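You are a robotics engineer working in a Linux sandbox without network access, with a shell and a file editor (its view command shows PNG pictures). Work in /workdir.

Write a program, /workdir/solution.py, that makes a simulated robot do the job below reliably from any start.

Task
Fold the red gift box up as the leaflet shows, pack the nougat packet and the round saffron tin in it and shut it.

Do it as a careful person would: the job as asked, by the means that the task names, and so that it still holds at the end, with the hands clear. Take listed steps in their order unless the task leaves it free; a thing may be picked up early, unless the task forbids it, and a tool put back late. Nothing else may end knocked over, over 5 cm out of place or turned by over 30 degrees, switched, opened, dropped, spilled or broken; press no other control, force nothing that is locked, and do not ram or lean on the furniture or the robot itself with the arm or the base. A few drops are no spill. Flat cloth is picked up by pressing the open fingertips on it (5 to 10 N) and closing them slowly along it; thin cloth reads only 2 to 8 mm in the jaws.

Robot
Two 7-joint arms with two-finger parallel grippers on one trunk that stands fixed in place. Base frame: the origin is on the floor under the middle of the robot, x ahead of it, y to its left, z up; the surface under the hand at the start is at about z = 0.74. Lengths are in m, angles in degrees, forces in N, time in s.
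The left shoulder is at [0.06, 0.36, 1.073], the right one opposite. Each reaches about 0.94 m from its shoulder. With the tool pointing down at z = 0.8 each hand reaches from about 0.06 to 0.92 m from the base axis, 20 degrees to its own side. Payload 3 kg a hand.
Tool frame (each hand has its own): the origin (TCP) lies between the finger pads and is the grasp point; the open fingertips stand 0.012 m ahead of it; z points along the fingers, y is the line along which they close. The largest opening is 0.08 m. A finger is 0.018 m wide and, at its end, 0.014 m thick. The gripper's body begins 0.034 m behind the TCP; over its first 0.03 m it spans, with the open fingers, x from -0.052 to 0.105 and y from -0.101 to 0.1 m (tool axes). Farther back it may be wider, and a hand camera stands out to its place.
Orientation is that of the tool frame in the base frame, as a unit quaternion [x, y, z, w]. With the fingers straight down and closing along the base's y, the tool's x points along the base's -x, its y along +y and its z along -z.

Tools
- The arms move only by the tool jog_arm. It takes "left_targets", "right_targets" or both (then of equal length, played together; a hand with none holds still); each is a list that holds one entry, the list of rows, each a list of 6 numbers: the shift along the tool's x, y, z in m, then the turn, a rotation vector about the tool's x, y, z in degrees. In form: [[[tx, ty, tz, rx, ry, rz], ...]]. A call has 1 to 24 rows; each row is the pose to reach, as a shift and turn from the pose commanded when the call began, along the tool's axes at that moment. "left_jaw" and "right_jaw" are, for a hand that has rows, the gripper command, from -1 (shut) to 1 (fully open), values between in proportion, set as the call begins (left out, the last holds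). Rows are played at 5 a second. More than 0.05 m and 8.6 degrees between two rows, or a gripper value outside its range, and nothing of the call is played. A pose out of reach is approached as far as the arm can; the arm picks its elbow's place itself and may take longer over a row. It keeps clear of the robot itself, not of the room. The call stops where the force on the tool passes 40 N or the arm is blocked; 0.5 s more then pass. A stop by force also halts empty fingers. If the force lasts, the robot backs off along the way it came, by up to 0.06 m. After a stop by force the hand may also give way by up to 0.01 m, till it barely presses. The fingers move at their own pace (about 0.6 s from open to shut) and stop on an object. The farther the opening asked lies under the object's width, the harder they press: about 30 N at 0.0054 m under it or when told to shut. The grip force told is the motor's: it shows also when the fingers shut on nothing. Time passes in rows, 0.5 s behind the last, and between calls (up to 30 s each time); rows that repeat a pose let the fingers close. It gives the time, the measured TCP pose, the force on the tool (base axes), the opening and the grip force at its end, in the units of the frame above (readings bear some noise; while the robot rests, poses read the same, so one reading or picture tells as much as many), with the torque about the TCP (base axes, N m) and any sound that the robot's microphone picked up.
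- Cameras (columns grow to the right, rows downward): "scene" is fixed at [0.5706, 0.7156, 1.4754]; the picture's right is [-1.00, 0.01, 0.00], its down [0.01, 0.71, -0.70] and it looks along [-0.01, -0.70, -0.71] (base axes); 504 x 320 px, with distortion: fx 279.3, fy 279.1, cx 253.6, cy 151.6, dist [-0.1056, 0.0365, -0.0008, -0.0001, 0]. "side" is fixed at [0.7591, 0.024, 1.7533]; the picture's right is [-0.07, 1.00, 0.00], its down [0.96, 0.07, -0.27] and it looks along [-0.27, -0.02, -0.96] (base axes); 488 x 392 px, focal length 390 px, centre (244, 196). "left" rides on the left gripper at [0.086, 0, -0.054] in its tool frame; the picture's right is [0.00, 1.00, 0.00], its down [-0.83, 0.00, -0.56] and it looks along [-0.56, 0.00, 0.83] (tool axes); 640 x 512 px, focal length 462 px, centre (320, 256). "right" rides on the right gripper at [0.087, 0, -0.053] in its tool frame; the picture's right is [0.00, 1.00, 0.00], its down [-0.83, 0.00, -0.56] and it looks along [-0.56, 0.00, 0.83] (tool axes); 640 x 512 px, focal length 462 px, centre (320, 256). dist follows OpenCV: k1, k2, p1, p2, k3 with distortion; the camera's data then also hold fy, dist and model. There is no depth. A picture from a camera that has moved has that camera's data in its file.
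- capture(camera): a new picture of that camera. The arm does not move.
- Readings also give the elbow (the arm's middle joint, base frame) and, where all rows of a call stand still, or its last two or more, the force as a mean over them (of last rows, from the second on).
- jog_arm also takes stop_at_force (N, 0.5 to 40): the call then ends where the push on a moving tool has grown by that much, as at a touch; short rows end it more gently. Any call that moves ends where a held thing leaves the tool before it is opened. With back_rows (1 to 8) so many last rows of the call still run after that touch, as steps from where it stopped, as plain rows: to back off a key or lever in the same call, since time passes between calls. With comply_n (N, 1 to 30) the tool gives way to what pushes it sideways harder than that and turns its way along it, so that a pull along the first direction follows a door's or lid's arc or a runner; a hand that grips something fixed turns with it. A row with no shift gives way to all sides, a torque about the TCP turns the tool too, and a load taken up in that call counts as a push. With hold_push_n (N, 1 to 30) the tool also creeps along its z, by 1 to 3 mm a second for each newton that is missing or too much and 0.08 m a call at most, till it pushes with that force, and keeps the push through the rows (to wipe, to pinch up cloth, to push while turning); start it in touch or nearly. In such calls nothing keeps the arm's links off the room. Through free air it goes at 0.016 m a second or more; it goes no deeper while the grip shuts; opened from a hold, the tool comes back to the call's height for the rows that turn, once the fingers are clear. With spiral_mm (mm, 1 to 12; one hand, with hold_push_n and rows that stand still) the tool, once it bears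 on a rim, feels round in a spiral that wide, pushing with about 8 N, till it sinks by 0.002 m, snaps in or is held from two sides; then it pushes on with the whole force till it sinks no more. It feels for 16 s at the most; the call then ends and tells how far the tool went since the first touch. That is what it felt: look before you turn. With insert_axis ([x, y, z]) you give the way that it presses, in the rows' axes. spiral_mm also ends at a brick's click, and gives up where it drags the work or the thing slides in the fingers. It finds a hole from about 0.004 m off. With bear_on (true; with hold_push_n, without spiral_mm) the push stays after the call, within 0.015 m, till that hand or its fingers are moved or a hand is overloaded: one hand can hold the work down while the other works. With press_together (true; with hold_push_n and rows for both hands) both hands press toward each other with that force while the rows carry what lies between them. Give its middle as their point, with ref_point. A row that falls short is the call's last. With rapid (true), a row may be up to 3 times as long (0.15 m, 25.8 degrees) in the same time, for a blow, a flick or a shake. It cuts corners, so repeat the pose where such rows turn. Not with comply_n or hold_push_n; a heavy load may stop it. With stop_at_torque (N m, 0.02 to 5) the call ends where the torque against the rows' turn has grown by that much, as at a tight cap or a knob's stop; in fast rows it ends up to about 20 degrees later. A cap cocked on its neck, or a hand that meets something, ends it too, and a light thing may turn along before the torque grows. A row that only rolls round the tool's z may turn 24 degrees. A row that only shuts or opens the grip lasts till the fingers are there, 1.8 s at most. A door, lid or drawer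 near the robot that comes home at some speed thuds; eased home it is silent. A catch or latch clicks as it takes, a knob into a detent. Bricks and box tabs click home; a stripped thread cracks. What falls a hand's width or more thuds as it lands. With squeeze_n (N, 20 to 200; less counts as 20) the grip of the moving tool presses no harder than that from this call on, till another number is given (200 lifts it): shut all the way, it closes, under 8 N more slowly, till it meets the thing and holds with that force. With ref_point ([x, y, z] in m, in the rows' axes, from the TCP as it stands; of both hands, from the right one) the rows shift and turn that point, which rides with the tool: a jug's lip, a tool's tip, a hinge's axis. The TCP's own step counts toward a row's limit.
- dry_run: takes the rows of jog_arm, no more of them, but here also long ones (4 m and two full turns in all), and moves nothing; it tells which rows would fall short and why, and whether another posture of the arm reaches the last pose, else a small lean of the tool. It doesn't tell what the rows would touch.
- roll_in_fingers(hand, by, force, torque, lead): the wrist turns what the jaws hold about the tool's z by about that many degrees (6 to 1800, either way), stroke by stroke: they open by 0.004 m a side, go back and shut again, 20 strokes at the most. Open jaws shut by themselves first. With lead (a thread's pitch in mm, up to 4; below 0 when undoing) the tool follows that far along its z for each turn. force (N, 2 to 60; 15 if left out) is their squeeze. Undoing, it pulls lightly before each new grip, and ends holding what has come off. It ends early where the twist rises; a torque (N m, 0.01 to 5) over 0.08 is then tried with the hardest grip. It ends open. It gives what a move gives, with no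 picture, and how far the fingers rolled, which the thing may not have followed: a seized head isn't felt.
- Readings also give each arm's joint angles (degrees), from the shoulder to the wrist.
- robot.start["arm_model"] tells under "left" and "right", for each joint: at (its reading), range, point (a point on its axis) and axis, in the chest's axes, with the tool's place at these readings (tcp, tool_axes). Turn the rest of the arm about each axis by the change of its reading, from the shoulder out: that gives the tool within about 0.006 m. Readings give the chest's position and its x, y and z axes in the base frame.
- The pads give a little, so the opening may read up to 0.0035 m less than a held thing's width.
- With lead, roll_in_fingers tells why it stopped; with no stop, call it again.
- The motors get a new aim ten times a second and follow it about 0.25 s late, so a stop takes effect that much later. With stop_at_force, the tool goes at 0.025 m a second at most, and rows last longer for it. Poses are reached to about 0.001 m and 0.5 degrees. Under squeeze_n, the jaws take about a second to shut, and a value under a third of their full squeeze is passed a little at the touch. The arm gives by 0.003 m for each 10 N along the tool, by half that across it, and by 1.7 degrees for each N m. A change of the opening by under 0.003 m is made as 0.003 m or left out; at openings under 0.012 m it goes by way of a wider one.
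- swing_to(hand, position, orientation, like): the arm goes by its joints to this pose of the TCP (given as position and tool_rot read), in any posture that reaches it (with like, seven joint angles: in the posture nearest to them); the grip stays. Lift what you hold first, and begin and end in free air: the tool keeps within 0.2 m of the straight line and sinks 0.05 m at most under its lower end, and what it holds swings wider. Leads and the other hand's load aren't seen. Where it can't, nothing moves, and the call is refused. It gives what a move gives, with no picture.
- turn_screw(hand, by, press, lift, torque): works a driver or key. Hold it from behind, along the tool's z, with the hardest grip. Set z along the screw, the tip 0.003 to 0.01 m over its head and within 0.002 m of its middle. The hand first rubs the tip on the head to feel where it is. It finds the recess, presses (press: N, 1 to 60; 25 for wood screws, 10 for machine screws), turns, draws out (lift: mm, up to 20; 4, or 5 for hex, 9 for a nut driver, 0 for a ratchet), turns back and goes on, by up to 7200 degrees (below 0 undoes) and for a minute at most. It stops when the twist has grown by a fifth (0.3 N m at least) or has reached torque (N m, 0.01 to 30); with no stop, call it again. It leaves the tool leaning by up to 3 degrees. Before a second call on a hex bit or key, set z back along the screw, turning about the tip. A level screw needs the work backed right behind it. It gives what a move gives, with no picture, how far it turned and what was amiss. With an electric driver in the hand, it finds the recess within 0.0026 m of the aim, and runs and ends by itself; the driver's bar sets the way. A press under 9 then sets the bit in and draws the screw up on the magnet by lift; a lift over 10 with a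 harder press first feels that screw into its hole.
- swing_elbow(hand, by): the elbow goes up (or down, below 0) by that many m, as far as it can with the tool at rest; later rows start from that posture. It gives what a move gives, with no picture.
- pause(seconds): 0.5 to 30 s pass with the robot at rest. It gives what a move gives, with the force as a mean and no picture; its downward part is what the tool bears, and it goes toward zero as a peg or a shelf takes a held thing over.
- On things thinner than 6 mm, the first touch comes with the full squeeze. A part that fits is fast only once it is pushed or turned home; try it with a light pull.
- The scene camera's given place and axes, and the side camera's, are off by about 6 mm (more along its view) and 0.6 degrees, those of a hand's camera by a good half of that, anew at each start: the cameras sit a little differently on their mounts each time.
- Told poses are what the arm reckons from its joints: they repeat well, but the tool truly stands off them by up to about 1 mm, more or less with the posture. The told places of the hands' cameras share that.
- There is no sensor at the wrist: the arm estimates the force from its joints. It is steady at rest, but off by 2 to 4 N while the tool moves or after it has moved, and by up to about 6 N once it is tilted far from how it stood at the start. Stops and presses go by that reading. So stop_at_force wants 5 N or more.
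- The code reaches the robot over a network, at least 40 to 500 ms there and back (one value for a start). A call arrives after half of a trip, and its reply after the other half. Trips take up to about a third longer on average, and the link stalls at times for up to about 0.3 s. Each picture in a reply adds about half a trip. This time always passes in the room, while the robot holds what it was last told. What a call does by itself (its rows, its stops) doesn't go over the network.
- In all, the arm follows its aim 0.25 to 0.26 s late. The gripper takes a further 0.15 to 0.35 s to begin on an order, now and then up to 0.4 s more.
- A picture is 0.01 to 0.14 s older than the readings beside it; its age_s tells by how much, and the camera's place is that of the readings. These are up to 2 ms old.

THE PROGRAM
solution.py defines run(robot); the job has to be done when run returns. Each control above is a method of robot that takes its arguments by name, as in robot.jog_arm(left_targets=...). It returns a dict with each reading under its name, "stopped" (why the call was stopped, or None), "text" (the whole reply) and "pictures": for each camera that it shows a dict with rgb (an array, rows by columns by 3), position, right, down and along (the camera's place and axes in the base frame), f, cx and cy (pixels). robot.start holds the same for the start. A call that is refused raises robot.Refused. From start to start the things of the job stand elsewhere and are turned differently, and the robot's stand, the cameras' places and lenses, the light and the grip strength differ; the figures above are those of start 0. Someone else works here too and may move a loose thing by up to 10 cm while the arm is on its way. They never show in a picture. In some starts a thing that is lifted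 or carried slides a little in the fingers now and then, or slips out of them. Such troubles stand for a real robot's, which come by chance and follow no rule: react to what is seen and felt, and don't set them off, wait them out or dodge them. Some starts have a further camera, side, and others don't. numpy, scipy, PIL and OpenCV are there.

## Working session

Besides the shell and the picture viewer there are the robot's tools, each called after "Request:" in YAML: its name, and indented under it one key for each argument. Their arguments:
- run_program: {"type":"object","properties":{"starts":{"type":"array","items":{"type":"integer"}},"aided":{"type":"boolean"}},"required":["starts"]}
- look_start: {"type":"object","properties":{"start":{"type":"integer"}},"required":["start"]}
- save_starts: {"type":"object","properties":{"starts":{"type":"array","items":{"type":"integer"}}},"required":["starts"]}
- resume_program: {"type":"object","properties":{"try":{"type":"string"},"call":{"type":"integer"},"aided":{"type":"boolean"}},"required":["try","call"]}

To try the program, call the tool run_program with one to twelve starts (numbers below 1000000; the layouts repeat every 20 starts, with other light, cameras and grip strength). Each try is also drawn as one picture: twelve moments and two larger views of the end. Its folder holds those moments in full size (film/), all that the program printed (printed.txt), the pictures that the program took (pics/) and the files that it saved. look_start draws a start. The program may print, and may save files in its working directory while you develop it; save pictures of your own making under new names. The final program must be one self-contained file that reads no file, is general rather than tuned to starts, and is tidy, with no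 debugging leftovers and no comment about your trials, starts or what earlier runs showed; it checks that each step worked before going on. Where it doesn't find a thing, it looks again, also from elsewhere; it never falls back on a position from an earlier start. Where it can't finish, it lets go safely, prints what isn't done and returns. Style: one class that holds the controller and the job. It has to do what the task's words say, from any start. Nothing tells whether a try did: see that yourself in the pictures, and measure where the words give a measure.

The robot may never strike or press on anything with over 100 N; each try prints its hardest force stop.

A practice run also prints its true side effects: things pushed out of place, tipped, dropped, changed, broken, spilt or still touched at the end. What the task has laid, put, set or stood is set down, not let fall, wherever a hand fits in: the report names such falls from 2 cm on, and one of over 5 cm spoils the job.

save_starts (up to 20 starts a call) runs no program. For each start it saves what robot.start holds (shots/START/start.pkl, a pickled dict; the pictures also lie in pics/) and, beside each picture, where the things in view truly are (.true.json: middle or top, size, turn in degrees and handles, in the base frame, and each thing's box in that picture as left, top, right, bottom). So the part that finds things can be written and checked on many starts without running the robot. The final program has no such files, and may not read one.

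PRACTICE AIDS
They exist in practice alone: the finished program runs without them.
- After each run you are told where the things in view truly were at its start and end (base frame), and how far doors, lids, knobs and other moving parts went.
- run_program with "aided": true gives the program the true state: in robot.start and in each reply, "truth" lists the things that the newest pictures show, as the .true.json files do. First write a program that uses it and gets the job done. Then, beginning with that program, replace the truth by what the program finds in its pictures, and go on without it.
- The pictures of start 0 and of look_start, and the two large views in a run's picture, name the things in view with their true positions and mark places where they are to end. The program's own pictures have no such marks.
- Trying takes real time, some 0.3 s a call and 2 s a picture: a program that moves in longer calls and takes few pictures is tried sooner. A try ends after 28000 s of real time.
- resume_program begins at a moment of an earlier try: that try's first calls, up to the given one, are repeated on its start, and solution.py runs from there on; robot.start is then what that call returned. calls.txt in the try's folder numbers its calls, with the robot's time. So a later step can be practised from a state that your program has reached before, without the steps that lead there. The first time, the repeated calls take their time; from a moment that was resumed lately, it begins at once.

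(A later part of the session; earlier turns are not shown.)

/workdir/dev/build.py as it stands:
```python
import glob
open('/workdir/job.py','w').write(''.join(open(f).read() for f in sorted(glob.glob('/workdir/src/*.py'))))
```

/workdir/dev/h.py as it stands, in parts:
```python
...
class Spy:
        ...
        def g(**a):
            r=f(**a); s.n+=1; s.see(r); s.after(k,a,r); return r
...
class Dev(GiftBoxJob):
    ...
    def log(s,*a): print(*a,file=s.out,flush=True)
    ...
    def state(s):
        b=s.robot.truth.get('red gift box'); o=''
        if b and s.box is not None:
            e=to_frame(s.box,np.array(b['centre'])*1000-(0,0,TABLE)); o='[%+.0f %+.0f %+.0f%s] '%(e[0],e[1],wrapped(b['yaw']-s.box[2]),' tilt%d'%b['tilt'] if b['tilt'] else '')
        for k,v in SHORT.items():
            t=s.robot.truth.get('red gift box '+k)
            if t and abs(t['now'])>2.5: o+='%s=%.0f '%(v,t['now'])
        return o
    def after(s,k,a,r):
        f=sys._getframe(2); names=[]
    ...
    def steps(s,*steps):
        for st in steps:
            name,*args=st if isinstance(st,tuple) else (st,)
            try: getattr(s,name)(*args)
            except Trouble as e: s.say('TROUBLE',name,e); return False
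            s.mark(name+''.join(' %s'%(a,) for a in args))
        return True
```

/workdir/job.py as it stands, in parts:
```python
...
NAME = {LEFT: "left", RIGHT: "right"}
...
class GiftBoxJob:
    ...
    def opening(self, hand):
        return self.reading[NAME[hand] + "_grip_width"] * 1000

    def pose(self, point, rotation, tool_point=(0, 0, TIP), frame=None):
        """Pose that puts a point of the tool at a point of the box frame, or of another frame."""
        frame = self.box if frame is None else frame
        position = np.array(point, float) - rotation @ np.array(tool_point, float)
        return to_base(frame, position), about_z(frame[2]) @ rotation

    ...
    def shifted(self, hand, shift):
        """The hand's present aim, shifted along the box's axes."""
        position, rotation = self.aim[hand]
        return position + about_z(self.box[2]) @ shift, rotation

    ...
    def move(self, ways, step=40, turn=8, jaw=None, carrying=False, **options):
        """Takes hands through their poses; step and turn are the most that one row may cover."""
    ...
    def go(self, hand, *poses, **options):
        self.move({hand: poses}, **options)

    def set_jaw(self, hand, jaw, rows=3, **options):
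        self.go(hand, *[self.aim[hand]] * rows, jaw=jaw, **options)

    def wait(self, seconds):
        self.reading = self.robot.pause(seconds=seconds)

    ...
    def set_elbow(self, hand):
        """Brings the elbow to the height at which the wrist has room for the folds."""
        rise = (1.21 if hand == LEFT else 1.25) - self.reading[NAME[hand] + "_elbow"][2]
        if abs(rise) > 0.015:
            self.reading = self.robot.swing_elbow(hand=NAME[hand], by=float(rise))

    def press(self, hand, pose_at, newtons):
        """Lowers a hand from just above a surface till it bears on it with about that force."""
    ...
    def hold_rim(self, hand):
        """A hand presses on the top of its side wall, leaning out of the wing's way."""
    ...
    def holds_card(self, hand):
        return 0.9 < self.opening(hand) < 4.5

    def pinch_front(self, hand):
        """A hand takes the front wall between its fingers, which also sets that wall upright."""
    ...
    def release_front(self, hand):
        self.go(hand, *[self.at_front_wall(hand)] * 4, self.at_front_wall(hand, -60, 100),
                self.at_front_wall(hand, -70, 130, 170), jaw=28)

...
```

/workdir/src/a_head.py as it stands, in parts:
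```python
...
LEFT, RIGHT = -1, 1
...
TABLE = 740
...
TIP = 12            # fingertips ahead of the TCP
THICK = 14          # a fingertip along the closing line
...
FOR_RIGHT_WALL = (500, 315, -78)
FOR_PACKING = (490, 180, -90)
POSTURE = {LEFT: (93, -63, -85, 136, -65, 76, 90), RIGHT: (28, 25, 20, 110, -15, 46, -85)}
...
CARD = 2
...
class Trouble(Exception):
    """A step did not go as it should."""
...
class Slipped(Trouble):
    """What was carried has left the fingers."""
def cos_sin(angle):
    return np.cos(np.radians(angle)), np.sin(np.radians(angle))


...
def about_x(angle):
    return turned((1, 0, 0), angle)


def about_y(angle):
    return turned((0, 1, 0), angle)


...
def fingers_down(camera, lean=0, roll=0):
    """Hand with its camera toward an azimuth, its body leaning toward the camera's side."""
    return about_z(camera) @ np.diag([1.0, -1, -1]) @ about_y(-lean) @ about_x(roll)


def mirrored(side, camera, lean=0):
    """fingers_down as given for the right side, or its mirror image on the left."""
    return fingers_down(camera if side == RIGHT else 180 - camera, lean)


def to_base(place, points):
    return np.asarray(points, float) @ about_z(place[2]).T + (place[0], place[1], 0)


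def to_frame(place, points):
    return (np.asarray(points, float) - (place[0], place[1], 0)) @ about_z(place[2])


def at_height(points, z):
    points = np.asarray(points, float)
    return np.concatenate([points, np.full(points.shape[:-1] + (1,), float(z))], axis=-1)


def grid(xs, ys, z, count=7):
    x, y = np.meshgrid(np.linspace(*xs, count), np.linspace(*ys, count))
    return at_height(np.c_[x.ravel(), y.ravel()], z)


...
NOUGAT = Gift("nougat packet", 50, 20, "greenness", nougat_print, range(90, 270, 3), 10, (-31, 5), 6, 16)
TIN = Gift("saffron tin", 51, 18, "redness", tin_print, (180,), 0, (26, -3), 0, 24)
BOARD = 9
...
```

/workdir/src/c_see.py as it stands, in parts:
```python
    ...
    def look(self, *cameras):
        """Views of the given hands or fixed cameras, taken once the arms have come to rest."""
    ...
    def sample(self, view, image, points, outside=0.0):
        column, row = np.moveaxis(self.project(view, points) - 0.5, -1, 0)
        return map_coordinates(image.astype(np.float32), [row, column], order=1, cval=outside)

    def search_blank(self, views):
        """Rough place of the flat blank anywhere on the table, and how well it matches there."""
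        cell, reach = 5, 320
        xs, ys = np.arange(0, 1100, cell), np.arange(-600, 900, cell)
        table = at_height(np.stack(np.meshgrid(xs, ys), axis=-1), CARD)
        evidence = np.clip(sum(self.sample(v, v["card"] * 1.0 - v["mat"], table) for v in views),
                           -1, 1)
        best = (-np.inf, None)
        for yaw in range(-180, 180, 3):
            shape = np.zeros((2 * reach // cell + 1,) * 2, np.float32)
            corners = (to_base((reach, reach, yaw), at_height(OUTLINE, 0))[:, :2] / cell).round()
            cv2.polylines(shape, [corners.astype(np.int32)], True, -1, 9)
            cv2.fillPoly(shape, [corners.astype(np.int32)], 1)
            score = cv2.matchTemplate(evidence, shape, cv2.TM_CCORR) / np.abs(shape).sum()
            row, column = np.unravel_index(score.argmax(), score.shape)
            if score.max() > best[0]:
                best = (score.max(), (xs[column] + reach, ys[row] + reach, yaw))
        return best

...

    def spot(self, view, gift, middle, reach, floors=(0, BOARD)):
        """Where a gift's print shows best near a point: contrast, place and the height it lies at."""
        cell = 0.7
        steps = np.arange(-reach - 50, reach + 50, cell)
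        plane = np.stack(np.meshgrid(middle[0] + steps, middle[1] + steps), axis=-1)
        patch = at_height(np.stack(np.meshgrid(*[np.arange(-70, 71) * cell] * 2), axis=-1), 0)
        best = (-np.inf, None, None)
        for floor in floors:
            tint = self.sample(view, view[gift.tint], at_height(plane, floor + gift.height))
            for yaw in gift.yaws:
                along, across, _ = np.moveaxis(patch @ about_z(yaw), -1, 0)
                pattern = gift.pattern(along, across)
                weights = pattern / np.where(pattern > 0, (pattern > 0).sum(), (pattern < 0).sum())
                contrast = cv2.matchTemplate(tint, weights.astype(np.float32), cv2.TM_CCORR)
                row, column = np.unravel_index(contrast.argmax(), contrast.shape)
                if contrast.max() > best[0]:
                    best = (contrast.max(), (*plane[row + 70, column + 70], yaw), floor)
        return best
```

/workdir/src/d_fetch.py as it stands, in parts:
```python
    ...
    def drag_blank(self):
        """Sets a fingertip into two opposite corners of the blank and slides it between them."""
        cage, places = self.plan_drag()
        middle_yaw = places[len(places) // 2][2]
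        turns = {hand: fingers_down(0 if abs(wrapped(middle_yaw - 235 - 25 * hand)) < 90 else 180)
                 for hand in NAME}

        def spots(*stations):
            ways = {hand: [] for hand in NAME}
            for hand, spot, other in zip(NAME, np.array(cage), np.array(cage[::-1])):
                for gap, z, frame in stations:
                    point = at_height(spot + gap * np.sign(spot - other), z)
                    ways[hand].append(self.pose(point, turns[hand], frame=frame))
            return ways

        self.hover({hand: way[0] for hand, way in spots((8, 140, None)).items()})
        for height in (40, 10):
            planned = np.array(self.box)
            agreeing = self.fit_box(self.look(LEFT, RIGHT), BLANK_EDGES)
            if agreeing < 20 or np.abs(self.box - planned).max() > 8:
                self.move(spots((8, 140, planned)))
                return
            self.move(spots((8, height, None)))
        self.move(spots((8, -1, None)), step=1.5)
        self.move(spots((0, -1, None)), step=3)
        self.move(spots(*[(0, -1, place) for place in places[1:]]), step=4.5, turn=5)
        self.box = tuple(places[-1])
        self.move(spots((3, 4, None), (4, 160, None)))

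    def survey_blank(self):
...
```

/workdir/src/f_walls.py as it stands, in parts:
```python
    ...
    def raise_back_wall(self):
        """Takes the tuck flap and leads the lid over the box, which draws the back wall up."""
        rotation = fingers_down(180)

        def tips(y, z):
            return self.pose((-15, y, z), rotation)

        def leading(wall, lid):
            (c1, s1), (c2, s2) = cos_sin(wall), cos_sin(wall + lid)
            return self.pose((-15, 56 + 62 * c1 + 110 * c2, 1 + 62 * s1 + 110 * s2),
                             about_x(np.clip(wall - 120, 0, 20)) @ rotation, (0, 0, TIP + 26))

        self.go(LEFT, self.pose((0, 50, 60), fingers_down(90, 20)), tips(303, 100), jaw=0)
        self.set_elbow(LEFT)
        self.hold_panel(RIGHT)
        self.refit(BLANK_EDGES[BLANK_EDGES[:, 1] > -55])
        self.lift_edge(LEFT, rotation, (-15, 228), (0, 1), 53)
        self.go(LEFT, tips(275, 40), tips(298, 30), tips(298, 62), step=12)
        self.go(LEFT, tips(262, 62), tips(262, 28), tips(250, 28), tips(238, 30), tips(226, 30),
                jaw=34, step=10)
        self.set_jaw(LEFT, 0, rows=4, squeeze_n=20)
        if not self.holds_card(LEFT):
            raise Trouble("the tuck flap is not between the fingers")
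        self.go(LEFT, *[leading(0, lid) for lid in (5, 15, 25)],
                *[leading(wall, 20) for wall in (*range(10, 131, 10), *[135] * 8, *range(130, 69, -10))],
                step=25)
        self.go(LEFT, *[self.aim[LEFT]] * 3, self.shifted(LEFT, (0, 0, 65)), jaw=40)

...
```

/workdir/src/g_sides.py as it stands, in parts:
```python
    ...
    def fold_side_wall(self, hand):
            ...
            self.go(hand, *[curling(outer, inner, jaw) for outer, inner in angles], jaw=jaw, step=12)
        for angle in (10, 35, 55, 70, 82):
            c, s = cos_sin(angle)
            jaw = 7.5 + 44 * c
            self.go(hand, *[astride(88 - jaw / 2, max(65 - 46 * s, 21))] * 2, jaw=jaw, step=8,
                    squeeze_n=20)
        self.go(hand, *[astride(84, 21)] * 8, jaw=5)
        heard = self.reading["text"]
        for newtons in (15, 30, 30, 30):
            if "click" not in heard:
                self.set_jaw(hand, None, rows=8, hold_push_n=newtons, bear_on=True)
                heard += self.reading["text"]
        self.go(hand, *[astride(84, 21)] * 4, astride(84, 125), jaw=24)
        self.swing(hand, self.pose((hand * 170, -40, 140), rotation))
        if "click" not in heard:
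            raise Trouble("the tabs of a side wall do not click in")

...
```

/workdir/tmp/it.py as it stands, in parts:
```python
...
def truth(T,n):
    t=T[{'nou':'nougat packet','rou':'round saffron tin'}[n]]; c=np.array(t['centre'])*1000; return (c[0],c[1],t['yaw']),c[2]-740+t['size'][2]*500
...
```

```bash
cd /workdir; python - <<'E'
def sub(f,a,b):
    s=open(f).read(); assert s.count(a)==1,(f,a,s.count(a)); open(f,'w').write(s.replace(a,b))
sub('src/c_see.py','''    def spot(self, view, gift, middle, reach, floors=(0, BOARD)):
        """Where a gift's print shows best near a point: contrast, place and the height it lies at."""''','''    def spot(self, view, gift, middle, reach, floors):
        """Contrast and place of a gift's print near a point, as it lies at one of these heights."""''')
sub('src/c_see.py','best = (-np.inf, None, None)','best = (-np.inf, None)')
sub('src/c_see.py','yaw), floor)','yaw))')
sub('src/a_head.py','FOR_PACKING = (490, 180, -90)','FOR_PACKING = (490, 210, -90)')
E
cat > src/h_pack.py <<'E'
    # ---- Packing ----

    def find_gift(self, gift):
        """Looks down on the table beside the box, from one place after another."""
        for x, y in ((470, -190), (600, -170), (520, -360), (370, -200), (500, -20)):
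            self.go(RIGHT, (np.array([x, y, 330.0]), fingers_down(180, -20)), jaw=68)
            contrast, place = self.spot(*self.look(RIGHT), gift, (x - 20, y), 250, (BOARD / 2,))
            if contrast > 0.1:
                return place
        raise Trouble(f"the {gift.name} is not to be seen")

    def sight_gift(self, gift, near):
        """Place of a gift under the right hand, and the height of the board or mat it lies on."""
        view, = self.look(RIGHT)
        contrast, place = self.spot(view, gift, near, 40, range(0, 13, 3))
        if contrast < 0.15:
            raise Trouble(f"the {gift.name} is no longer where it was")
        beside = to_base(place, grid((-20, 20), (-30, 30), BOARD / 2, count=2))
        floor = 0 if self.sample(view, view["mat"], beside).mean() > 0.6 else BOARD
        return self.spot(view, gift, place, 10, (floor,))[1], floor

    def take_gift(self, gift):
        def over(z):
            return self.pose((gift.off_middle, 0, floor + 9 + z), fingers_down(0, 5), frame=place)

        place, floor = self.find_gift(gift), BOARD
        self.go(RIGHT, over(90))
        place, floor = self.sight_gift(gift, place)
        self.go(RIGHT, over(60), over(25))
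        self.go(RIGHT, over(0), stop_at_force=8)
        contrast, now = self.spot(*self.look(RIGHT), gift, place, 10, (floor - 2, floor, floor + 2))
        if contrast < 0.1 or np.hypot(*np.subtract(now, place)[:2]) > 6:
            raise Trouble(f"the {gift.name} is no longer where it was")
        self.set_jaw(RIGHT, 0, rows=6, squeeze_n=20)
        self.go(RIGHT, over(35), step=20, carrying=True)
        if not self.holds(gift):
            raise Slipped(f"the {gift.name} is not between the fingers")

    def holds(self, gift):
        return abs(self.opening(RIGHT) - gift.width) < 5

    def put_gift(self, gift):
        x, y = np.subtract(gift.slot, (0, gift.off_middle))

        def tips(x, y, z):
            return self.pose((x, y, z), about_y(gift.roll) @ fingers_down(-90, 5))

        self.go(RIGHT, tips(245, -25, 65), tips(170, -25, 95), tips(x, y - 10, 95), tips(x, y, 80),
                tips(x, y, gift.tips_z + 22), step=25, carrying=True)
        with suppress(Stopped):
            self.go(RIGHT, tips(x, y, gift.tips_z), stop_at_force=8, carrying=True)
        self.set_jaw(RIGHT, gift.width + 5, rows=4)
        self.go(RIGHT, tips(x, y, 75), step=20)

    def packed(self, gift):
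        """Whether the right hand, looking in over the front wall, sees a gift on the box's floor."""
        self.go(RIGHT, self.pose((0, -25, 130), fingers_down(-90, -5)))
        contrast, place = self.spot(*self.look(RIGHT), gift, self.box, 80, (CARD, CARD + 4))
        self.go(RIGHT, self.pose((230, -40, 140), fingers_down(-90)))
        return contrast > 0.12 and (np.abs(to_frame(self.box, at_height(place[:2], 0))) < (62, 36, 1)).all()

    def pack(self, gift):
        for _ in range(6):
            try:
                self.take_gift(gift)
                self.put_gift(gift)
            except Trouble as trouble:
                print(f"{trouble}: looking again")
                self.go(RIGHT, self.shifted(RIGHT, (0, 0, max(0, 140 - self.aim[RIGHT][0][2]))), jaw=60)
                if not isinstance(trouble, Slipped):
                    continue
            if self.packed(gift):
                return
        raise Trouble(f"the {gift.name} does not get into the box")

E
cat > src/i_lid.py <<'E'
    # ---- The lid ----

    def fold_wing(self, hand):
        """The rear finger sweeps a wing forward, then both fingers crease it against the lid."""
        rotation = mirrored(hand, 0, 55)

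        def sweeping(angle, radius, gap=0):
            c, s = cos_sin(angle)
            off = 1 + gap
            return self.pose((hand * (78 + radius * c + off * s), 55 - radius * s + off * c, 121), rotation,
                             (-9, hand * (24 + np.interp(angle, (70, 110), (THICK, 0))), TIP))

        def tips(x, y, z=121):
            return self.pose((hand * x, y, z), rotation, (-9, 0, TIP))

        self.go(hand, self.pose((hand * 230, -20, 150), rotation), jaw=48)
        self.set_elbow(hand)
        self.go(hand, self.pose((hand * 220, 105, 130), rotation), sweeping(0, 75, 14), sweeping(0, 36, 14))
        self.go(hand, *[sweeping(angle, np.interp(angle, (0, 65, 135), (36, 42, 34)))
                        for angle in range(0, 136, 15)], step=10)
        for jaw in (32, 22, 12):
            self.go(hand, *[tips(54, 56.5 - jaw / 2)] * 2, jaw=jaw, squeeze_n=20)
        self.wait(5)
        self.go(hand, tips(54, 50.5), tips(54, 50), tips(60, 46), tips(100, 46, 131), jaw=40, step=8)
        self.go(hand, self.pose((hand * 170, 20, 170), rotation))

    def fold_wings(self):
        self.pinch_front(RIGHT)
        self.fold_wing(LEFT)
        self.hold_rim(LEFT)
        self.release_front(RIGHT)
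        self.fold_wing(RIGHT)

    @staticmethod
    def on_tuck(lid, tuck, distance):
        """Point of the tuck flap, for the lid's angle from upright and the flap's angle to the lid."""
        (c1, s1), (c2, s2) = cos_sin(lid), cos_sin(lid + tuck)
        return np.array([10, 56.5 - 110 * s1 - distance * s2, 63 + 110 * c1 + distance * c2])

    def fold_tuck(self):
        """Bends the tuck flap forward between the fingers, then creases it with the palm."""
        def gripping(lid, tuck, distance=35):
            return self.pose(self.on_tuck(lid, tuck, distance), about_x(lid + tuck) @ fingers_down(0),
                             (0, 0, 0))

        def palming(lid, tuck, shift=(0, 0, 0)):
            return self.pose(self.on_tuck(lid, tuck, 54) + shift,
                             about_x(max(0, lid + tuck - 90)) @ fingers_down(0), (0, 40, -34))

        self.go(RIGHT, self.pose((170, 20, 270), fingers_down(0, 25)), gripping(0, 0, 85), gripping(0, 0),
                jaw=60)
        self.set_jaw(RIGHT, 20, rows=2)
        self.set_jaw(RIGHT, 0, rows=4, squeeze_n=20)
        if not self.holds_card(RIGHT):
            raise Trouble("the tuck flap is not between the fingers")
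        self.go(RIGHT, *[gripping(-tuck / 4, tuck) for tuck in (10, 20, 30, 40, *[50] * 10)])
        self.go(RIGHT, *[gripping(-12.5, 50)] * 3, palming(-3, 25, (0, -22, 15)), jaw=80)
        self.go(RIGHT, palming(-5, 35), palming(-8, 50), palming(-14, 70), palming(-18, 90),
                palming(-20, 108), palming(-20, 125), step=10)
        self.wait(5)
        self.go(RIGHT, palming(-15, 105), palming(-8, 80), palming(-8, 80, (0, 0, 65)), step=15)

    def close_lid(self):
        """Takes lid and tuck flap between the fingers and leads the flap in behind the front wall."""
        rotation = fingers_down(0)

        def astride(lid, tuck, jaw):
            slope = max(np.tan(np.radians(lid)), 0)
            depth = (jaw - 2) / (slope - np.tan(np.radians(lid + tuck)))
            return self.pose(self.on_tuck(lid, tuck, 0) + (0, 1 + depth * slope, -depth), rotation,
                             (0, -jaw / 2, TIP))

        def rear_tip(y, z):
            return self.pose((10, y, z), rotation, (0, -28, TIP))

        def on_lid(lid):
            behind = 110 * cos_sin(lid)[1] - 53
            return rear_tip(56.5 - behind, 64 + behind / np.tan(np.radians(lid)))

        self.go(RIGHT, *[rear_tip(98, 225)] * 4, jaw=56, step=10)
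        self.go(RIGHT, rear_tip(98, 157), step=8)
        self.go(RIGHT, rear_tip(98, 157), astride(-8, 122, 40), astride(0, 118, 40), astride(10, 116, 40),
                jaw=40, step=6)
        for jaw, angles in ((40, ((20, 116), (30, 116))), (46, ((34, 116), (41, 116), (48, 116))),
                            (56, ((52, 116), (58, 116), (63, 114), (68, 111)))):
            self.go(RIGHT, *[astride(lid, tuck, jaw) for lid, tuck in angles], jaw=jaw, step=8)
        self.go(RIGHT, *[on_lid(lid) for lid in (72, 76, 80)], step=4)
        self.go(RIGHT, *[on_lid(lid) for lid in (84, 87, 89)], step=2)
        self.go(RIGHT, self.shifted(RIGHT, (0, 0, 60)), step=8)

    def press_lid_home(self):
        def over(z):
            return self.pose((5, -44, 66 + z), fingers_down(-90))

        self.go(RIGHT, over(45), over(10), jaw=48)
        self.press(RIGHT, over, 13)
        self.wait(4)
        self.go(RIGHT, over(10), over(65), step=20)

E
python dev/build.py; cat > solution.py <<'E'
import sys; sys.path.insert(0,"/workdir")
from dev.h import *
def run(robot):
    d=Dev(robot); d.steps('fetch_blank','fold_front_wall','raise_back_wall','crease_back_wall','turn_for_ears',('fold_ears',LEFT),('fold_ears',RIGHT),'straighten_walls','fold_left_wall','fold_right_wall',('pack',NOUGAT),('pack',TIN),'fold_wings','fold_tuck','close_lid','press_lid_home')
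E
python - <<'E'
s=open('/workdir/dev/h.py').read()
s=s.replace("""''.join(' %s'%(a,) for a in args)""","""''.join(' %s'%(getattr(a,'name',a),) for a in args)""")
s=s.replace("""        return o
    def after""","""        for k in('nougat packet','round saffron tin'):
            t=s.robot.truth.get(k)
            if t and s.box is not None and getattr(s,'items',0): o+='%s%s%s '%(k[:3],to_frame(s.box,np.array(t['centre'])*1000-(0,0,TABLE)).round().astype(int),'tilt%d'%t['tilt'] if t.get('tilt') else '')
        return o
    def find_gift(s,g): s.items=1; return super().find_gift(g)
    def spot(s,v,g,*a):
        r=super().spot(v,g,*a); t=s.robot.truth.get('round saffron tin' if g is TIN or g.name==TIN.name else g.name)
        s.log('   spot %.2f'%r[0],np.array(r[1]),t and np.array(t['centre'][:2])*1000-r[1][:2]); return r
    def after""")
open('/workdir/dev/h.py','w').write(s)
E
```

```text
(no output)
```

Request:
run_program:
  starts: [4,16]
  aided: true

```text
start 4: the program ran to its end; ended at 452 s after 234 calls; force stops 0; side effects: gift box front is still touched; picture: runs/088_start4/film.png
truly, at the start (base frame, m): red gift box middle [0.469, 0.129, 0.741], turned -33.0 degrees; nougat packet middle [0.623, -0.387, 0.759], turned -169.0 degrees; red gift box inside top [0.471, 0.132, 0.742], turned -33.0 degrees; round saffron tin middle [0.598, -0.293, 0.758], turned -157.0 degrees; red gift box right back ear middle [0.606, 0.142, 0.741], turned to 0.0 degrees (shut 90.0, open 0.0); red gift box right lid wing middle [0.648, 0.22, 0.741], turned to 0.0 degrees (shut 90.0, open 0.0); red gift box back wall middle [0.516, 0.202, 0.741], turned to -0.0 degrees (shut 90.0, open 0.0); red gift box right outer wall middle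 [0.567, 0.065, 0.741], turned to -0.0 degrees (shut 90.0, open 0.0); red gift box right wall top middle [0.595, 0.047, 0.741], turned to 0.0 degrees (shut 90.0, open 0.0); red gift box lid middle [0.563, 0.274, 0.741], turned to 0.0 degrees (shut 90.0, open 0.0); red gift box right inner wall middle [0.623, 0.029, 0.741], turned to 0.0 degrees (shut 90.0, open 0.0); gift board middle [0.611, -0.343, 0.744], turned -165.0 degrees; red gift box tuck flap middle [0.608, 0.343, 0.741], turned to -0.0 degrees (shut 90.0, open 0.0); red gift box right front ear middle [0.514, -0.002, 0.741], turned to -0.0 degrees (shut 90.0, open 0.0); red gift box left lid wing middle [0.479, 0.33, 0.741], turned to 0.0 degrees (shut 90.0, open 0.0); red gift box left back ear middle [0.425, 0.259, 0.741], turned to 0.0 degrees (shut 90.0, open 0.0)
truly, at the end (base frame, m): red gift box middle [0.561, 0.281, 0.741], turned -85.0 degrees; nougat packet middle [0.623, -0.387, 0.759], turned -169.0 degrees; red gift box inside top [0.565, 0.281, 0.742], turned -85.0 degrees; red gift box right front ear middle [0.536, 0.197, 0.77], turned to 94.7 degrees (shut 90.0, open 0.0); red gift box front wall middle [0.505, 0.276, 0.772], turned to 89.9 degrees (shut 90.0, open 0.0); red gift box right back ear middle [0.6, 0.2, 0.772], turned to 89.1 degrees (shut 90.0, open 0.0); red gift box right outer wall middle [0.57, 0.164, 0.741], turned to 0.6 degrees (shut 90.0, open 0.0); red gift box left lid wing middle [0.605, 0.385, 0.859], turned to 4.6 degrees (shut 90.0, open 0.0); red gift box back wall middle [0.618, 0.285, 0.772], turned to 87.1 degrees (shut 90.0, open 0.0); red gift box right wall top middle [0.573, 0.131, 0.742], turned to -0.3 degrees (shut 90.0, open 0.0); red gift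 box left wall top middle [0.554, 0.364, 0.803], turned to 88.8 degrees (shut 90.0, open 0.0); red gift box left front ear middle [0.523, 0.362, 0.77], turned to 89.5 degrees (shut 90.0, open 0.0); red gift box lid middle [0.615, 0.285, 0.858], turned to 7.1 degrees (shut 90.0, open 0.0); red gift box right lid wing middle [0.623, 0.185, 0.859], turned to 0.0 degrees (shut 90.0, open 0.0); red gift box left inner wall middle [0.554, 0.361, 0.773], turned to 90.5 degrees (shut 90.0, open 0.0); red gift box left outer wall middle [0.554, 0.366, 0.772], turned to 89.6 degrees (shut 90.0, open 0.0)
truly, parts that move: red gift box right back ear turns from 90 (shut) to 0 (open) degrees: 0 at the start, -12.3 to 152.9 on the way, 89.1 at the end; red gift box right lid wing turns from 90 (shut) to 0 (open) degrees: 0 at the start, 0 to 0.1 on the way, 0 at the end; red gift box back wall turns from 90 (shut) to 0 (open) degrees: -0 at the start, -0 to 146.5 on the way, 87.1 at the end; red gift box right outer wall turns from 90 (shut) to 0 (open) degrees: -0 at the start, -1.1 to 1.4 on the way, 0.6 at the end; red gift box right wall top turns from 90 (shut) to 0 (open) degrees: 0 at the start, -0.4 to 0.2 on the way, -0.3 at the end; red gift box lid turns from 90 (shut) to 0 (open) degrees: 0 at the start, 0 to 19.4 on the way, 7.1 at the end; red gift box right inner wall turns from 90 (shut) to 0 (open) degrees: 0 at the start, 0 to 0.6 on the way, 0.3 at the end; red gift box tuck flap turns from 90 (shut) to 0 (open) degrees: -0 at the start, -38.5 to 86.7 on the way, -1.7 at the end
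== 46 t57 fetch_blank [-0 -0 -0] 
== 74 t117 fold_front_wall [-0 -0 -0] F=86 
== 109 t183 raise_back_wall [-2 -2 -0] F=85 B=62 lid=10 
== 114 t208 crease_back_wall [-2 -2 -0] F=85 B=88 lid=10 
== 125 t232 turn_for_ears [-5 +1 +0] F=68 B=85 lid=10 
== 147 t288 fold_ears -1 [-1 +3 +0] F=72 B=74 lid=10 LFe=100 LBe=88 
== 171 t348 fold_ears 1 [+1 -1 +1] F=73 B=73 lid=9 LFe=100 RFe=95 LBe=88 RBe=89 
== 183 t376 straighten_walls [-0 +4 +0] F=86 B=89 lid=10 LFe=100 RFe=95 LBe=88 RBe=89 
TROUBLE fold_left_wall the tabs of a side wall do not click in

start 16: the program ran to its end; ended at 42 s after 30 calls; force stops 1, the hardest at 40 N; side effects: none; picture: runs/088_start16/film.png
truly, at the start (base frame, m): red gift box middle [0.565, 0.16, 0.741], turned -143.0 degrees; nougat packet middle [0.543, -0.199, 0.759], turned 14.0 degrees; red gift box inside top [0.567, 0.157, 0.742], turned -143.0 degrees; round saffron tin middle [0.572, -0.292, 0.758], turned 26.0 degrees; gift board middle [0.557, -0.242, 0.744], turned 18.0 degrees; red gift box front wall middle [0.513, 0.229, 0.741], turned to 0.0 degrees (shut 90.0, open 0.0); red gift box left front ear middle [0.6, 0.293, 0.741], turned to -0.0 degrees (shut 90.0, open 0.0); red gift box right front ear middle [0.427, 0.163, 0.741], turned to -0.0 degrees (shut 90.0, open 0.0); red gift box left outer wall middle [0.658, 0.23, 0.741], turned to -0.0 degrees (shut 90.0, open 0.0); red gift box right outer wall middle [0.471, 0.089, 0.741], turned to -0.0 degrees (shut 90.0, open 0.0); red gift box left wall top middle [0.685, 0.25, 0.741], turned to 0.0 degrees (shut 90.0, open 0.0); red gift box back wall middle [0.617, 0.09, 0.741], turned to -0.0 degrees (shut 90.0, open 0.0); red gift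 box right wall top middle [0.445, 0.069, 0.741], turned to 0.0 degrees (shut 90.0, open 0.0); red gift box right lid wing middle [0.589, -0.04, 0.741], turned to 0.0 degrees (shut 90.0, open 0.0); red gift box left inner wall middle [0.711, 0.27, 0.741], turned to 0.0 degrees (shut 90.0, open 0.0); red gift box left back ear middle [0.703, 0.157, 0.741], turned to 0.0 degrees (shut 90.0, open 0.0)
truly, at the end (base frame, m): red gift box middle [0.464, 0.207, 0.741], turned -107.0 degrees; nougat packet middle [0.543, -0.199, 0.759], turned 14.0 degrees; red gift box inside top [0.468, 0.205, 0.742], turned -107.0 degrees; round saffron tin middle [0.572, -0.292, 0.758], turned 26.0 degrees; red gift box right back ear middle [0.514, 0.078, 0.741], turned to 0.0 degrees (shut 90.0, open 0.0); red gift box left front ear middle [0.415, 0.335, 0.741], turned to 0.0 degrees (shut 90.0, open 0.0); red gift box left wall top middle [0.509, 0.35, 0.741], turned to 0.0 degrees (shut 90.0, open 0.0); red gift box right wall top middle [0.42, 0.063, 0.741], turned to 0.0 degrees (shut 90.0, open 0.0); red gift box left outer wall middle [0.499, 0.318, 0.741], turned to -0.0 degrees (shut 90.0, open 0.0); red gift box right outer wall middle [0.43, 0.095, 0.741], turned to 0.0 degrees (shut 90.0, open 0.0); red gift box left inner wall middle [0.519, 0.381, 0.741], turned to 0.0 degrees (shut 90.0, open 0.0); red gift box right inner wall middle [0.41, 0.032, 0.741], turned to 0.0 degrees (shut 90.0, open 0.0); red gift box right lid wing middle [0.601, 0.059, 0.741], turned to 0.0 degrees (shut 90.0, open 0.0); red gift box front wall middle [0.382, 0.232, 0.741], turned to 0.0 degrees (shut 90.0, open 0.0); red gift box back wall middle [0.548, 0.181, 0.741], turned to -0.0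 degrees (shut 90.0, open 0.0); red gift box left back ear middle [0.578, 0.285, 0.741], turned to 0.0 degrees (shut 90.0, open 0.0)
truly, parts that move: red gift box front wall turns from 90 (shut) to 0 (open) degrees: 0 at the start, 0 to 0 on the way, 0 at the end; red gift box left front ear turns from 90 (shut) to 0 (open) degrees: -0 at the start, -0 to -0 on the way, 0 at the end; red gift box right front ear turns from 90 (shut) to 0 (open) degrees: -0 at the start, -0 to -0 on the way, 0 at the end; red gift box left outer wall turns from 90 (shut) to 0 (open) degrees: -0 at the start, -0 to -0 on the way, -0 at the end; red gift box right outer wall turns from 90 (shut) to 0 (open) degrees: -0 at the start, -0 to -0 on the way, 0 at the end; red gift box left wall top turns from 90 (shut) to 0 (open) degrees: 0 at the start, 0 to 0 on the way, 0 at the end; red gift box back wall turns from 90 (shut) to 0 (open) degrees: -0 at the start, -0 to -0 on the way, -0 at the end; red gift box right wall top turns from 90 (shut) to 0 (open) degrees: 0 at the start, 0 to 0 on the way, 0 at the end
STOP 30 ['drag_blank:509', 'fetch_blank:545'] stopped in row 8 (right hand): the force on the tool passed its limit at 40 N (the reading
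TROUBLE fetch_blank stopped in row 8 (right hand): the force on the tool passed its limit at 40 N (the readings are from after the stop); the commanded pose is now the measured one
```

```bash
cd /workdir; mv runs/088_start16 runs/088_start16 2>/dev/null; cat > dev/lg.sh <<'E'
#!/bin/bash
# lg.sh RUN[_startN] FROM TO [grep -v pattern]
r=${1%%_*}; s=${1#*_}; [ "$s" == "$1" ] && s='*' || s=start$s
sed -E 's/jog_a //; s/ q4 [-0-9]+ q6 [-0-9]+ q7 [-0-9]+//g' /workdir/runs/$(printf %03d $r)_$s/log.txt | paste -sd' ' | sed 's/  */ /g; s/ #/\n#/g; s/ == [^#]*//g' | awk -v a=$2 -v b=$3 '{n=substr($1,2)+0} n>=a&&n<=b' | grep -v -E "${4:-zzzz}" | sed -E 's/ \| / /g; s/\[ /[/g' | cut -c1-${W:-170}
E
W=230 dev/lg.sh 88_16 1 30 'pause|left$'; echo; dev/lg.sh 88_4 183 234 'pause|left$'; grep -h -E "felt|fit .* r " runs/088_start4/log.txt
```

```text
#3 captu locate_blank:443 right
#4 captu locate_blank:443 scene fit 78 [565.8 159. -143.3] [+0 -1 +0]
#5 hover:432 l p[-89 -102 179] F[-2 3 0] w0 r p[72 113 180] F[1 1 0] w0 [+0 -1 +0]
#8 captu survey_blank:523 right
#9 hover:432 l p[-89 -102 180] F[1 1 1] w0 r p[73 114 180] F[1 0 1] w0
#12 captu survey_blank:523 right
#13 hover:432 l p[-88 -102 180] F[-1 1 0] w0 r p[73 114 180] F[0 -1 0] w0
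#16 captu survey_blank:523 right fit 368 [565.7 161.3 -142.9] [+1 +1 -0] l [1.7 1.8 7. 3.6 2.5 0.6] fit 336 [566.1 157.6 -143.2] [-1 -3 +0] l [1.7 1.8 7. 3.6 2.5 0.6] r [-2.7 2.1 7.9 -1.6 -4.9 -0.6]
#17 hover:432 l p[-152 -78 152] F[0 2 1] w0 r p[153 79 152] F[-1 0 1] w0
#20 captu drag_blank:502 right fit 173 [564.6 159.1 -143.2] [-1 -1 +0]
#21 drag_blank:506 l p[-152 -78 52] F[0 1 0] w0 r p[152 78 53] F[-1 -1 1] w0 [-1 -1 +0]
#24 captu drag_blank:502 right fit 60 [563.4 158.3 -143.1] [-2 -0 +0]
#25 drag_blank:506 l p[-152 -78 21] F[-2 1 -1] w0 r p[152 79 22] F[0 1 2] w0 [-2 -0 +0]
#26 drag_blank:507 l p[-152 -78 12] F[0 0 3] w0 r p[153 79 12] F[1 1 4] w0
#27 drag_blank:508 l p[-144 -70 12] F[-3 1 1] w0 r p[145 72 12] F[2 4 3] w0 [-2 +0 +0]
#28 drag_blank:509 l p[-88 -147 12] F[-3 3 3] w0 r p[149 69 12] F[-2 3 3] w0 [+29 -35 +15]
#29 drag_blank:509 l p[-31 -221 12] F[-5 1 5] w0 r p[132 58 12] F[5 6 5] w0 [+47 -76 +31]
#30 drag_blank:509 l p[-22 -242 12] F[0 -1 1] w0 r p[120 50 12] F[0 0 2] w10 >> stopped in row 8 (right hand): the force on the tool passed its limit at 40 N (the readings are from after the stop); the commanded pose is now the me

#183 straighten_walls:811 l p[-229 -20 142] F[-2 3 -1] w0#184 stop_pressing:581 r p[202 2 118] F[1 1 0] w76 [+1 +4 +0] F=86 B=89 lid=10 LFe=100 RFe=95 LBe=88 RBe=89
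#187 captu refit:393 right fit 60 [561.2 280.7 -85.1] [+1 +1 +0] F=8
#188 pinch_front:591 r p[45 -64 52] F[0 -1 1] w40 [+1 +1 +0] F=86 B=89 lid=10 LFe=100 RFe=95 LBe=88 RBe=89
#189 pinch_front:593 r p[45 -57 51] F[0 -1 1] w16
#190 pinch_front:594 r p[45 -57 51] F[0 0 1] w9
#191 pinch_front:595 r p[45 -57 51] F[0 0 1] w2 [+1 -1 +0] F=90 B=87 lid=10 LFe=100 RFe=95 LBe=88 RBe=89
#192 pinch_front:596 r p[45 -57 51] F[1 -1 5] w2
#193 fold_side_wall:831 l p[-234 -20 142] F[-1 1 -2] w0 [-0 -1 +0] F=90 B=87 lid=10 LFe=100 RFe=95 LBe=88 RBe=89
#195 captu refit:393 left [-0 -1 +0] F=90 B=87 lid=10 LFe=100 RFe=95 LBe=88 RBe=89
#196 captu refit:393 right [-0 -0 +0] F=90 B=87 lid=10 LFe=100 RFe=95 LBe=88 RBe=89 fit 34 [559.9 282.2 -85. ] [+1 +1 +0] F=9
#197 fold_side_wall:833 l p[-234 -20 71] F[-1 1 -2] w0 [+1 -0 +0] F=90 B=87 lid=10 LFe=100 RFe=95 LBe=88 RBe=89
#198 swing set_elbow:267 l p[-234 -19 72] F[0 2 -2] w0
#199 feel_edge:622 l p[-238 -20 17] F[-1 1 0] w0
#200 feel_edge:623 l p[-238 -20 12] F[-2 0 2] w0
#201 feel_edge:625 l p[-233 -20 12] F[-1 2 -2] w0
#202 feel_edge:628 l p[-232 -20 12] F[-1 2 -2] w0 [+1 +1 +0] F=90 B=87 lid=10 LFe=100 RFe=95 LBe=88 RBe=89
#203 feel_edge:628 l p[-231 -20 13] F[-1 2 -2] w0
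#204 feel_edge:628 l p[-230 -19 13] F[-1 2 -3] w0
#205 feel_edge:628 l p[-229 -20 13] F[-1 3 -3] w0
#206 feel_edge:628 l p[-228 -20 12] F[-2 2 -1] w0
#207 feel_edge:628 l p[-226 -20 12] F[-2 2 -2] w0
#208 feel_edge:628 l p[-226 -19 12] F[-1 2 -2] w0
#209 feel_edge:628 l p[-224 -19 12] F[-2 2 -2] w0
#210 feel_edge:628 l p[-224 -20 12] F[-3 2 -2] w0 [+2 -0 +0] F=90 B=87 lid=10 LFe=100 RFe=95 LBe=88 RBe=89
#211 feel_edge:628 l p[-224 -20 12] F[-4 2 -2] w0 felt -1.9 low 0.0 [+2 -0 +0] F=9
#212 lift_edge:659 l p[-214 -20 44] F[-7 3 0] w0 [+3 +1 +0] F=90 B=87 lid=10 LFe=100 RFe=95 LBe=88 RBe=89 Lt=14 Li=15
#213 lift_edge:661 l p[-230 -19 12] F[0 2 -2] w0 [+2 +1 +0] F=90 B=87 lid=10 LFe=100 RFe=95 LBe=88 RBe=89
#214 lift_edge:663 l p[-224 -20 13] F[-3 0 -2] w0
#215 lift_edge:665 l p[-174 -20 67] F[-2 0 -1] w0 [+2 +1 +0] F=90 B=87 lid=10 LFe=100 RFe=95 LBe=88 RBe=89 Lt=14 Li=64
#218 fold_side_wall:839 l p[-141 -3 101] F[-5 2 -3] w0 [+2 +1 -1] F=90 B=87 lid=10 LFe=100 RFe=95 LBe=88 RBe=89 Lo=33 Lt=11 Li=58
#219 fold_side_wall:839 l p[-134 -3 108] F[-8 3 -2] w14 [+5 +4 -2 tilt2] F=92 B=85 lid=9 LFe=100 RFe=95 LBe=88 RBe=89 Lo=36 Lt=12 Li=63 Lw=7
#220 fold_side_wall:839 l p[-120 -3 111] F[-3 3 0] w28 [+2 +1 -1] F=90 B=78 lid=9 LFe=100 RFe=95 LBe=88 RBe=89 Lo=48 Lt=12 Li=65 Lw=6
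#221 fold_side_wall:839 l p[-104 -3 110] F[-3 2 0] w42 [+2 +1 -1] F=90 B=78 lid=9 LFe=100 RFe=95 LBe=88 RBe=89 Lo=60 Lt=12 Li=68 Lw=6
#222 fold_side_wall:839 l p[-78 -2 79] F[-1 1 -1] w52 [+2 +1 +0] F=90 B=78 lid=9 LFe=100 RFe=95 LBe=88 RBe=89 Lo=75 Lt=13 Li=91 Lw=6
#223 fold_side_wall:843 l p[-62 -3 69] F[-1 1 -1] w52 [+2 +1 +0] F=90 B=78 lid=9 LFe=100 RFe=95 LBe=89 RBe=89 Lo=88 Lt=12 Li=94 Lw=6
#224 fold_side_wall:843 l p[-66 -3 50] F[0 1 -2] w44 [+1 -0 +0] F=90 B=79 lid=9 LFe=100 RFe=95 LBe=89 RBe=89 Lo=89 Lt=11 Li=119 Lw=6
#225 fold_side_wall:843 l p[-71 -3 39] F[2 1 -1] w33 [+1 -0 +0] F=90 B=79 lid=9 LFe=95 RFe=95 LBe=90 RBe=89 Lo=90 Lt=19 Li=129 Lw=6
#226 fold_side_wall:843 l p[-75 -3 34] F[5 -1 -1] w23 [-1 +0 +0] F=90 B=80 lid=9 LFe=92 RFe=95 LBe=90 RBe=89 Lo=90 Lt=32 Li=127 Lw=6
#227 fold_side_wall:843 l p[-79 -3 34] F[8 0 -3] w15 [-2 +0 +0] F=89 B=80 lid=9 LFe=91 RFe=95 LBe=90 RBe=89 Lo=90 Lt=38 Li=129 Lw=6
#228 fold_side_wall:845 l p[-82 -3 33] F[5 1 -2] w6 [-1 +0 +0] F=90 B=81 lid=9 LFe=90 RFe=95 LBe=90 RBe=89 Lo=90 Lt=51 Li=128 Lw=6
#229 fold_side_wall:849 l p[-82 -2 32] F[2 -1 14] w6 [-1 +0 +0] F=90 B=82 lid=9 LFe=90 RFe=95 LBe=90 RBe=89 Lo=90 Lt=55 Li=125 Lw=6
#230 fold_side_wall:849 l p[-82 -2 31] F[1 -5 31] w6 [-1 +0 +0] F=89 B=82 lid=9 LFe=90 RFe=95 LBe=90 RBe=89 Lo=90 Lt=63 Li=116 Lw=6
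#231 fold_side_wall:849 l p[-82 -2 30] F[2 -4 28] w6 [-1 +0 +0] F=89 B=83 lid=9 LFe=90 RFe=95 LBe=90 RBe=89 Lo=90 Lt=74 Li=107 Lw=6
#232 fold_side_wall:849 l p[-82 -2 30] F[2 -4 28] w7 [-1 +0 +0] F=89 B=84 lid=9 LFe=90 RFe=95 LBe=90 RBe=89 Lo=90 Lt=86 Li=95 Lw=6
#233 fold_side_wall:851 l p[-84 -3 121] F[1 0 0] w24 >> heard: click, click [+1 -0 +0] F=90 B=87 lid=7 LFe=90 RFe=95 LBe=90 RBe=89 Lo=90 Lt=89 Li=90 Lw=5
#234 swing swing:254 l p[-170 -40 152] F[1 1 -3] w24 [+1 +1 +0] F=90 B=87 lid=7 LFe=90 RFe=95 LBe=90 RBe=89 Lo=90 Lt=89 Li=90 Lw=5 TROUBLE fold_left_wall the tabs of a si
   fit 368 [468.1 125.7 -32.7] [-1 +3 -0]  l [-0.1  0.9  1.1  1.3 -1.3 -0.6] r [-4.3  3.1  4.8  0.1  1.1  1.2]
   fit 359 [458.4 235.7 -34.7] [-0 -0 -0]  l [-0.1  0.9  1.3  0.8 -1.3 -0.7] r [-4.5  2.9  4.7 -0.5  1.3  1.2]
   felt -0.9 low -0.5 [-0 -0 -0] 
   felt -2.5 low 0.0 [-3 -3 -1] F=8
   felt -1.9 low 0.0 [+2 -0 +0] F=9
```

View /workdir/runs/088_start16/film.png

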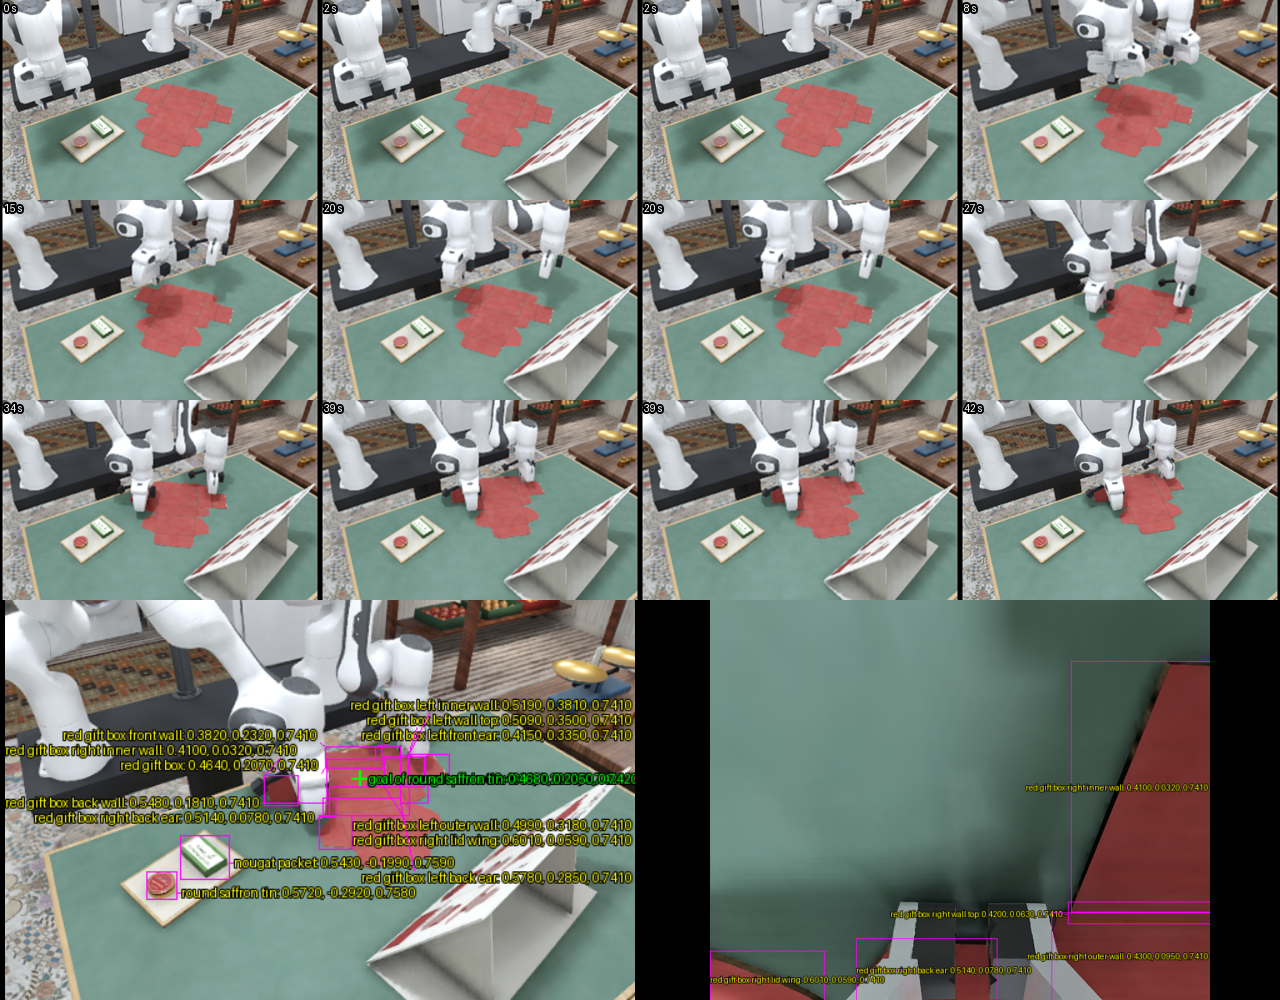

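```bash
cd /workdir; tail -n 8 runs/088_start16/log.txt | cut -c1-330; tail -n 3 runs/088_start16/calls.txt | cut -c1-300; ls runs/088_start16 runs/088_start4 | tr '\n' ' '; stat -c '%y %n' runs/088_start*/log.txt runs/088_start4/state_*
```

```text
#28 jog_a drag_blank:509 | l p[ -88 -147   12] F[-3  3  3] w0 q4 137 q6 15 q7 47 | r p[149  69  12] F[-2  3  3] w0 q4 121 q6 23 q7 -2
      [+29 -35 +15] 
#29 jog_a drag_blank:509 | l p[ -31 -221   12] F[-5  1  5] w0 q4 153 q6 5 q7 54 | r p[132  58  12] F[5 6 5] w0 q4 117 q6 27 q7 -16
      [+47 -76 +31] 
#30 jog_a drag_blank:509 | l p[ -22 -242   12] F[ 0 -1  1] w0 q4 156 q6 4 q7 56 | r p[120  50  12] F[0 0 2] w10 q4 114 q6 28 q7 -19
   >> stopped in row 8 (right hand): the force on the tool passed its limit at 40 N (the readings are from after the stop); the commanded pose is now the measured one
      [+54 -99 +37] 
TROUBLE fetch_blank stopped in row 8 (right hand): the force on the tool passed its limit at 40 N (the readings are from after the stop); the commanded pose is now the measured one
28 34.0 s jog_arm
29 39.4 s jog_arm
30 41.6 s jog_arm
runs/088_start16: calls.txt film film.png log.txt pics printed.txt solution.py  runs/088_start4: calls.txt film film.png log.txt pics printed.txt solution.py state_046.pkl state_074.pkl state_109.pkl state_114.pkl state_125.pkl state_147.pkl state_171.pkl state_183.pkl 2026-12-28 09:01:31.886647716 +0000 runs/088_start16/log.txt
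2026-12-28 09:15:13.766610806 +0000 runs/088_start4/log.txt
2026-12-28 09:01:41.618754230 +0000 runs/088_start4/state_046.pkl
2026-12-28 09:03:12.159248399 +0000 runs/088_start4/state_074.pkl
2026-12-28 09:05:13.200465173 +0000 runs/088_start4/state_109.pkl
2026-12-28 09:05:57.722635777 +0000 runs/088_start4/state_114.pkl
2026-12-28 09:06:55.440302745 +0000 runs/088_start4/state_125.pkl
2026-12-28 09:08:30.727363282 +0000 runs/088_start4/state_147.pkl
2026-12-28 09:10:16.050246908 +0000 runs/088_start4/state_171.pkl
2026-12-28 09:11:09.557713870 +0000 runs/088_start4/state_183.pkl
```

```bash
cd /workdir; python - <<'E'
def sub(f,a,b):
    s=open(f).read(); assert s.count(a)==1,(f,a,s.count(a)); open(f,'w').write(s.replace(a,b))
sub('src/d_fetch.py','''        self.move(spots((8, -1, None)), step=1.5)
        self.move(spots((0, -1, None)), step=3)
        self.move(spots(*[(0, -1, place) for place in places[1:]]), step=4.5, turn=5)
        self.box = tuple(places[-1])
        self.move(spots((3, 4, None), (4, 160, None)))
''','''        with suppress(Stopped):
            self.move(spots((8, -1, None)), step=1.5)
            self.move(spots((1.5, -1, None)), step=3)
            self.move(spots(*[(1.5, -1, place) for place in places[1:]]), step=4.5, turn=5)
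        self.move({hand: [self.shifted(hand, (0, 0, z)) for z in (5, 160)] for hand in NAME}, jaw=0)
''')
sub('src/g_sides.py','''        for newtons in (15, 30, 30, 30):
            if "click" not in heard:
                self.set_jaw(hand, None, rows=8, hold_push_n=newtons, bear_on=True)
                heard += self.reading["text"]
        self.go(hand, *[astride(84, 21)] * 4, astride(84, 125), jaw=24)
''','''        for newtons in (15, *[30] * 8):
            if "click" not in heard:
                self.set_jaw(hand, None, rows=8, hold_push_n=newtons, bear_on=True)
                heard += self.reading["text"]
        self.go(hand, *[astride(84, 21)] * 4, astride(84, 125), jaw=24)
        heard += self.reading["text"]
''')
sub('src/f_walls.py','*range(130, 69, -10))','*range(130, 39, -10))')
E
python dev/build.py; cat > solution.py <<'E'
import sys; sys.path.insert(0,"/workdir")
from dev.h import *
def run(robot):
    if robot.start['t']<200:
        d=Dev(robot,resume=(88,74)); d.fine=('raise_back_wall',); d.steps('raise_back_wall','crease_back_wall')
    else:
        d=Dev(robot,resume=(88,183),at=234,box=(559.9,282.2,-85)); d.steps('fold_right_wall',('pack',NOUGAT),('pack',TIN),'fold_wings','fold_tuck','close_lid','press_lid_home')
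E
```

```text
(no output)
```

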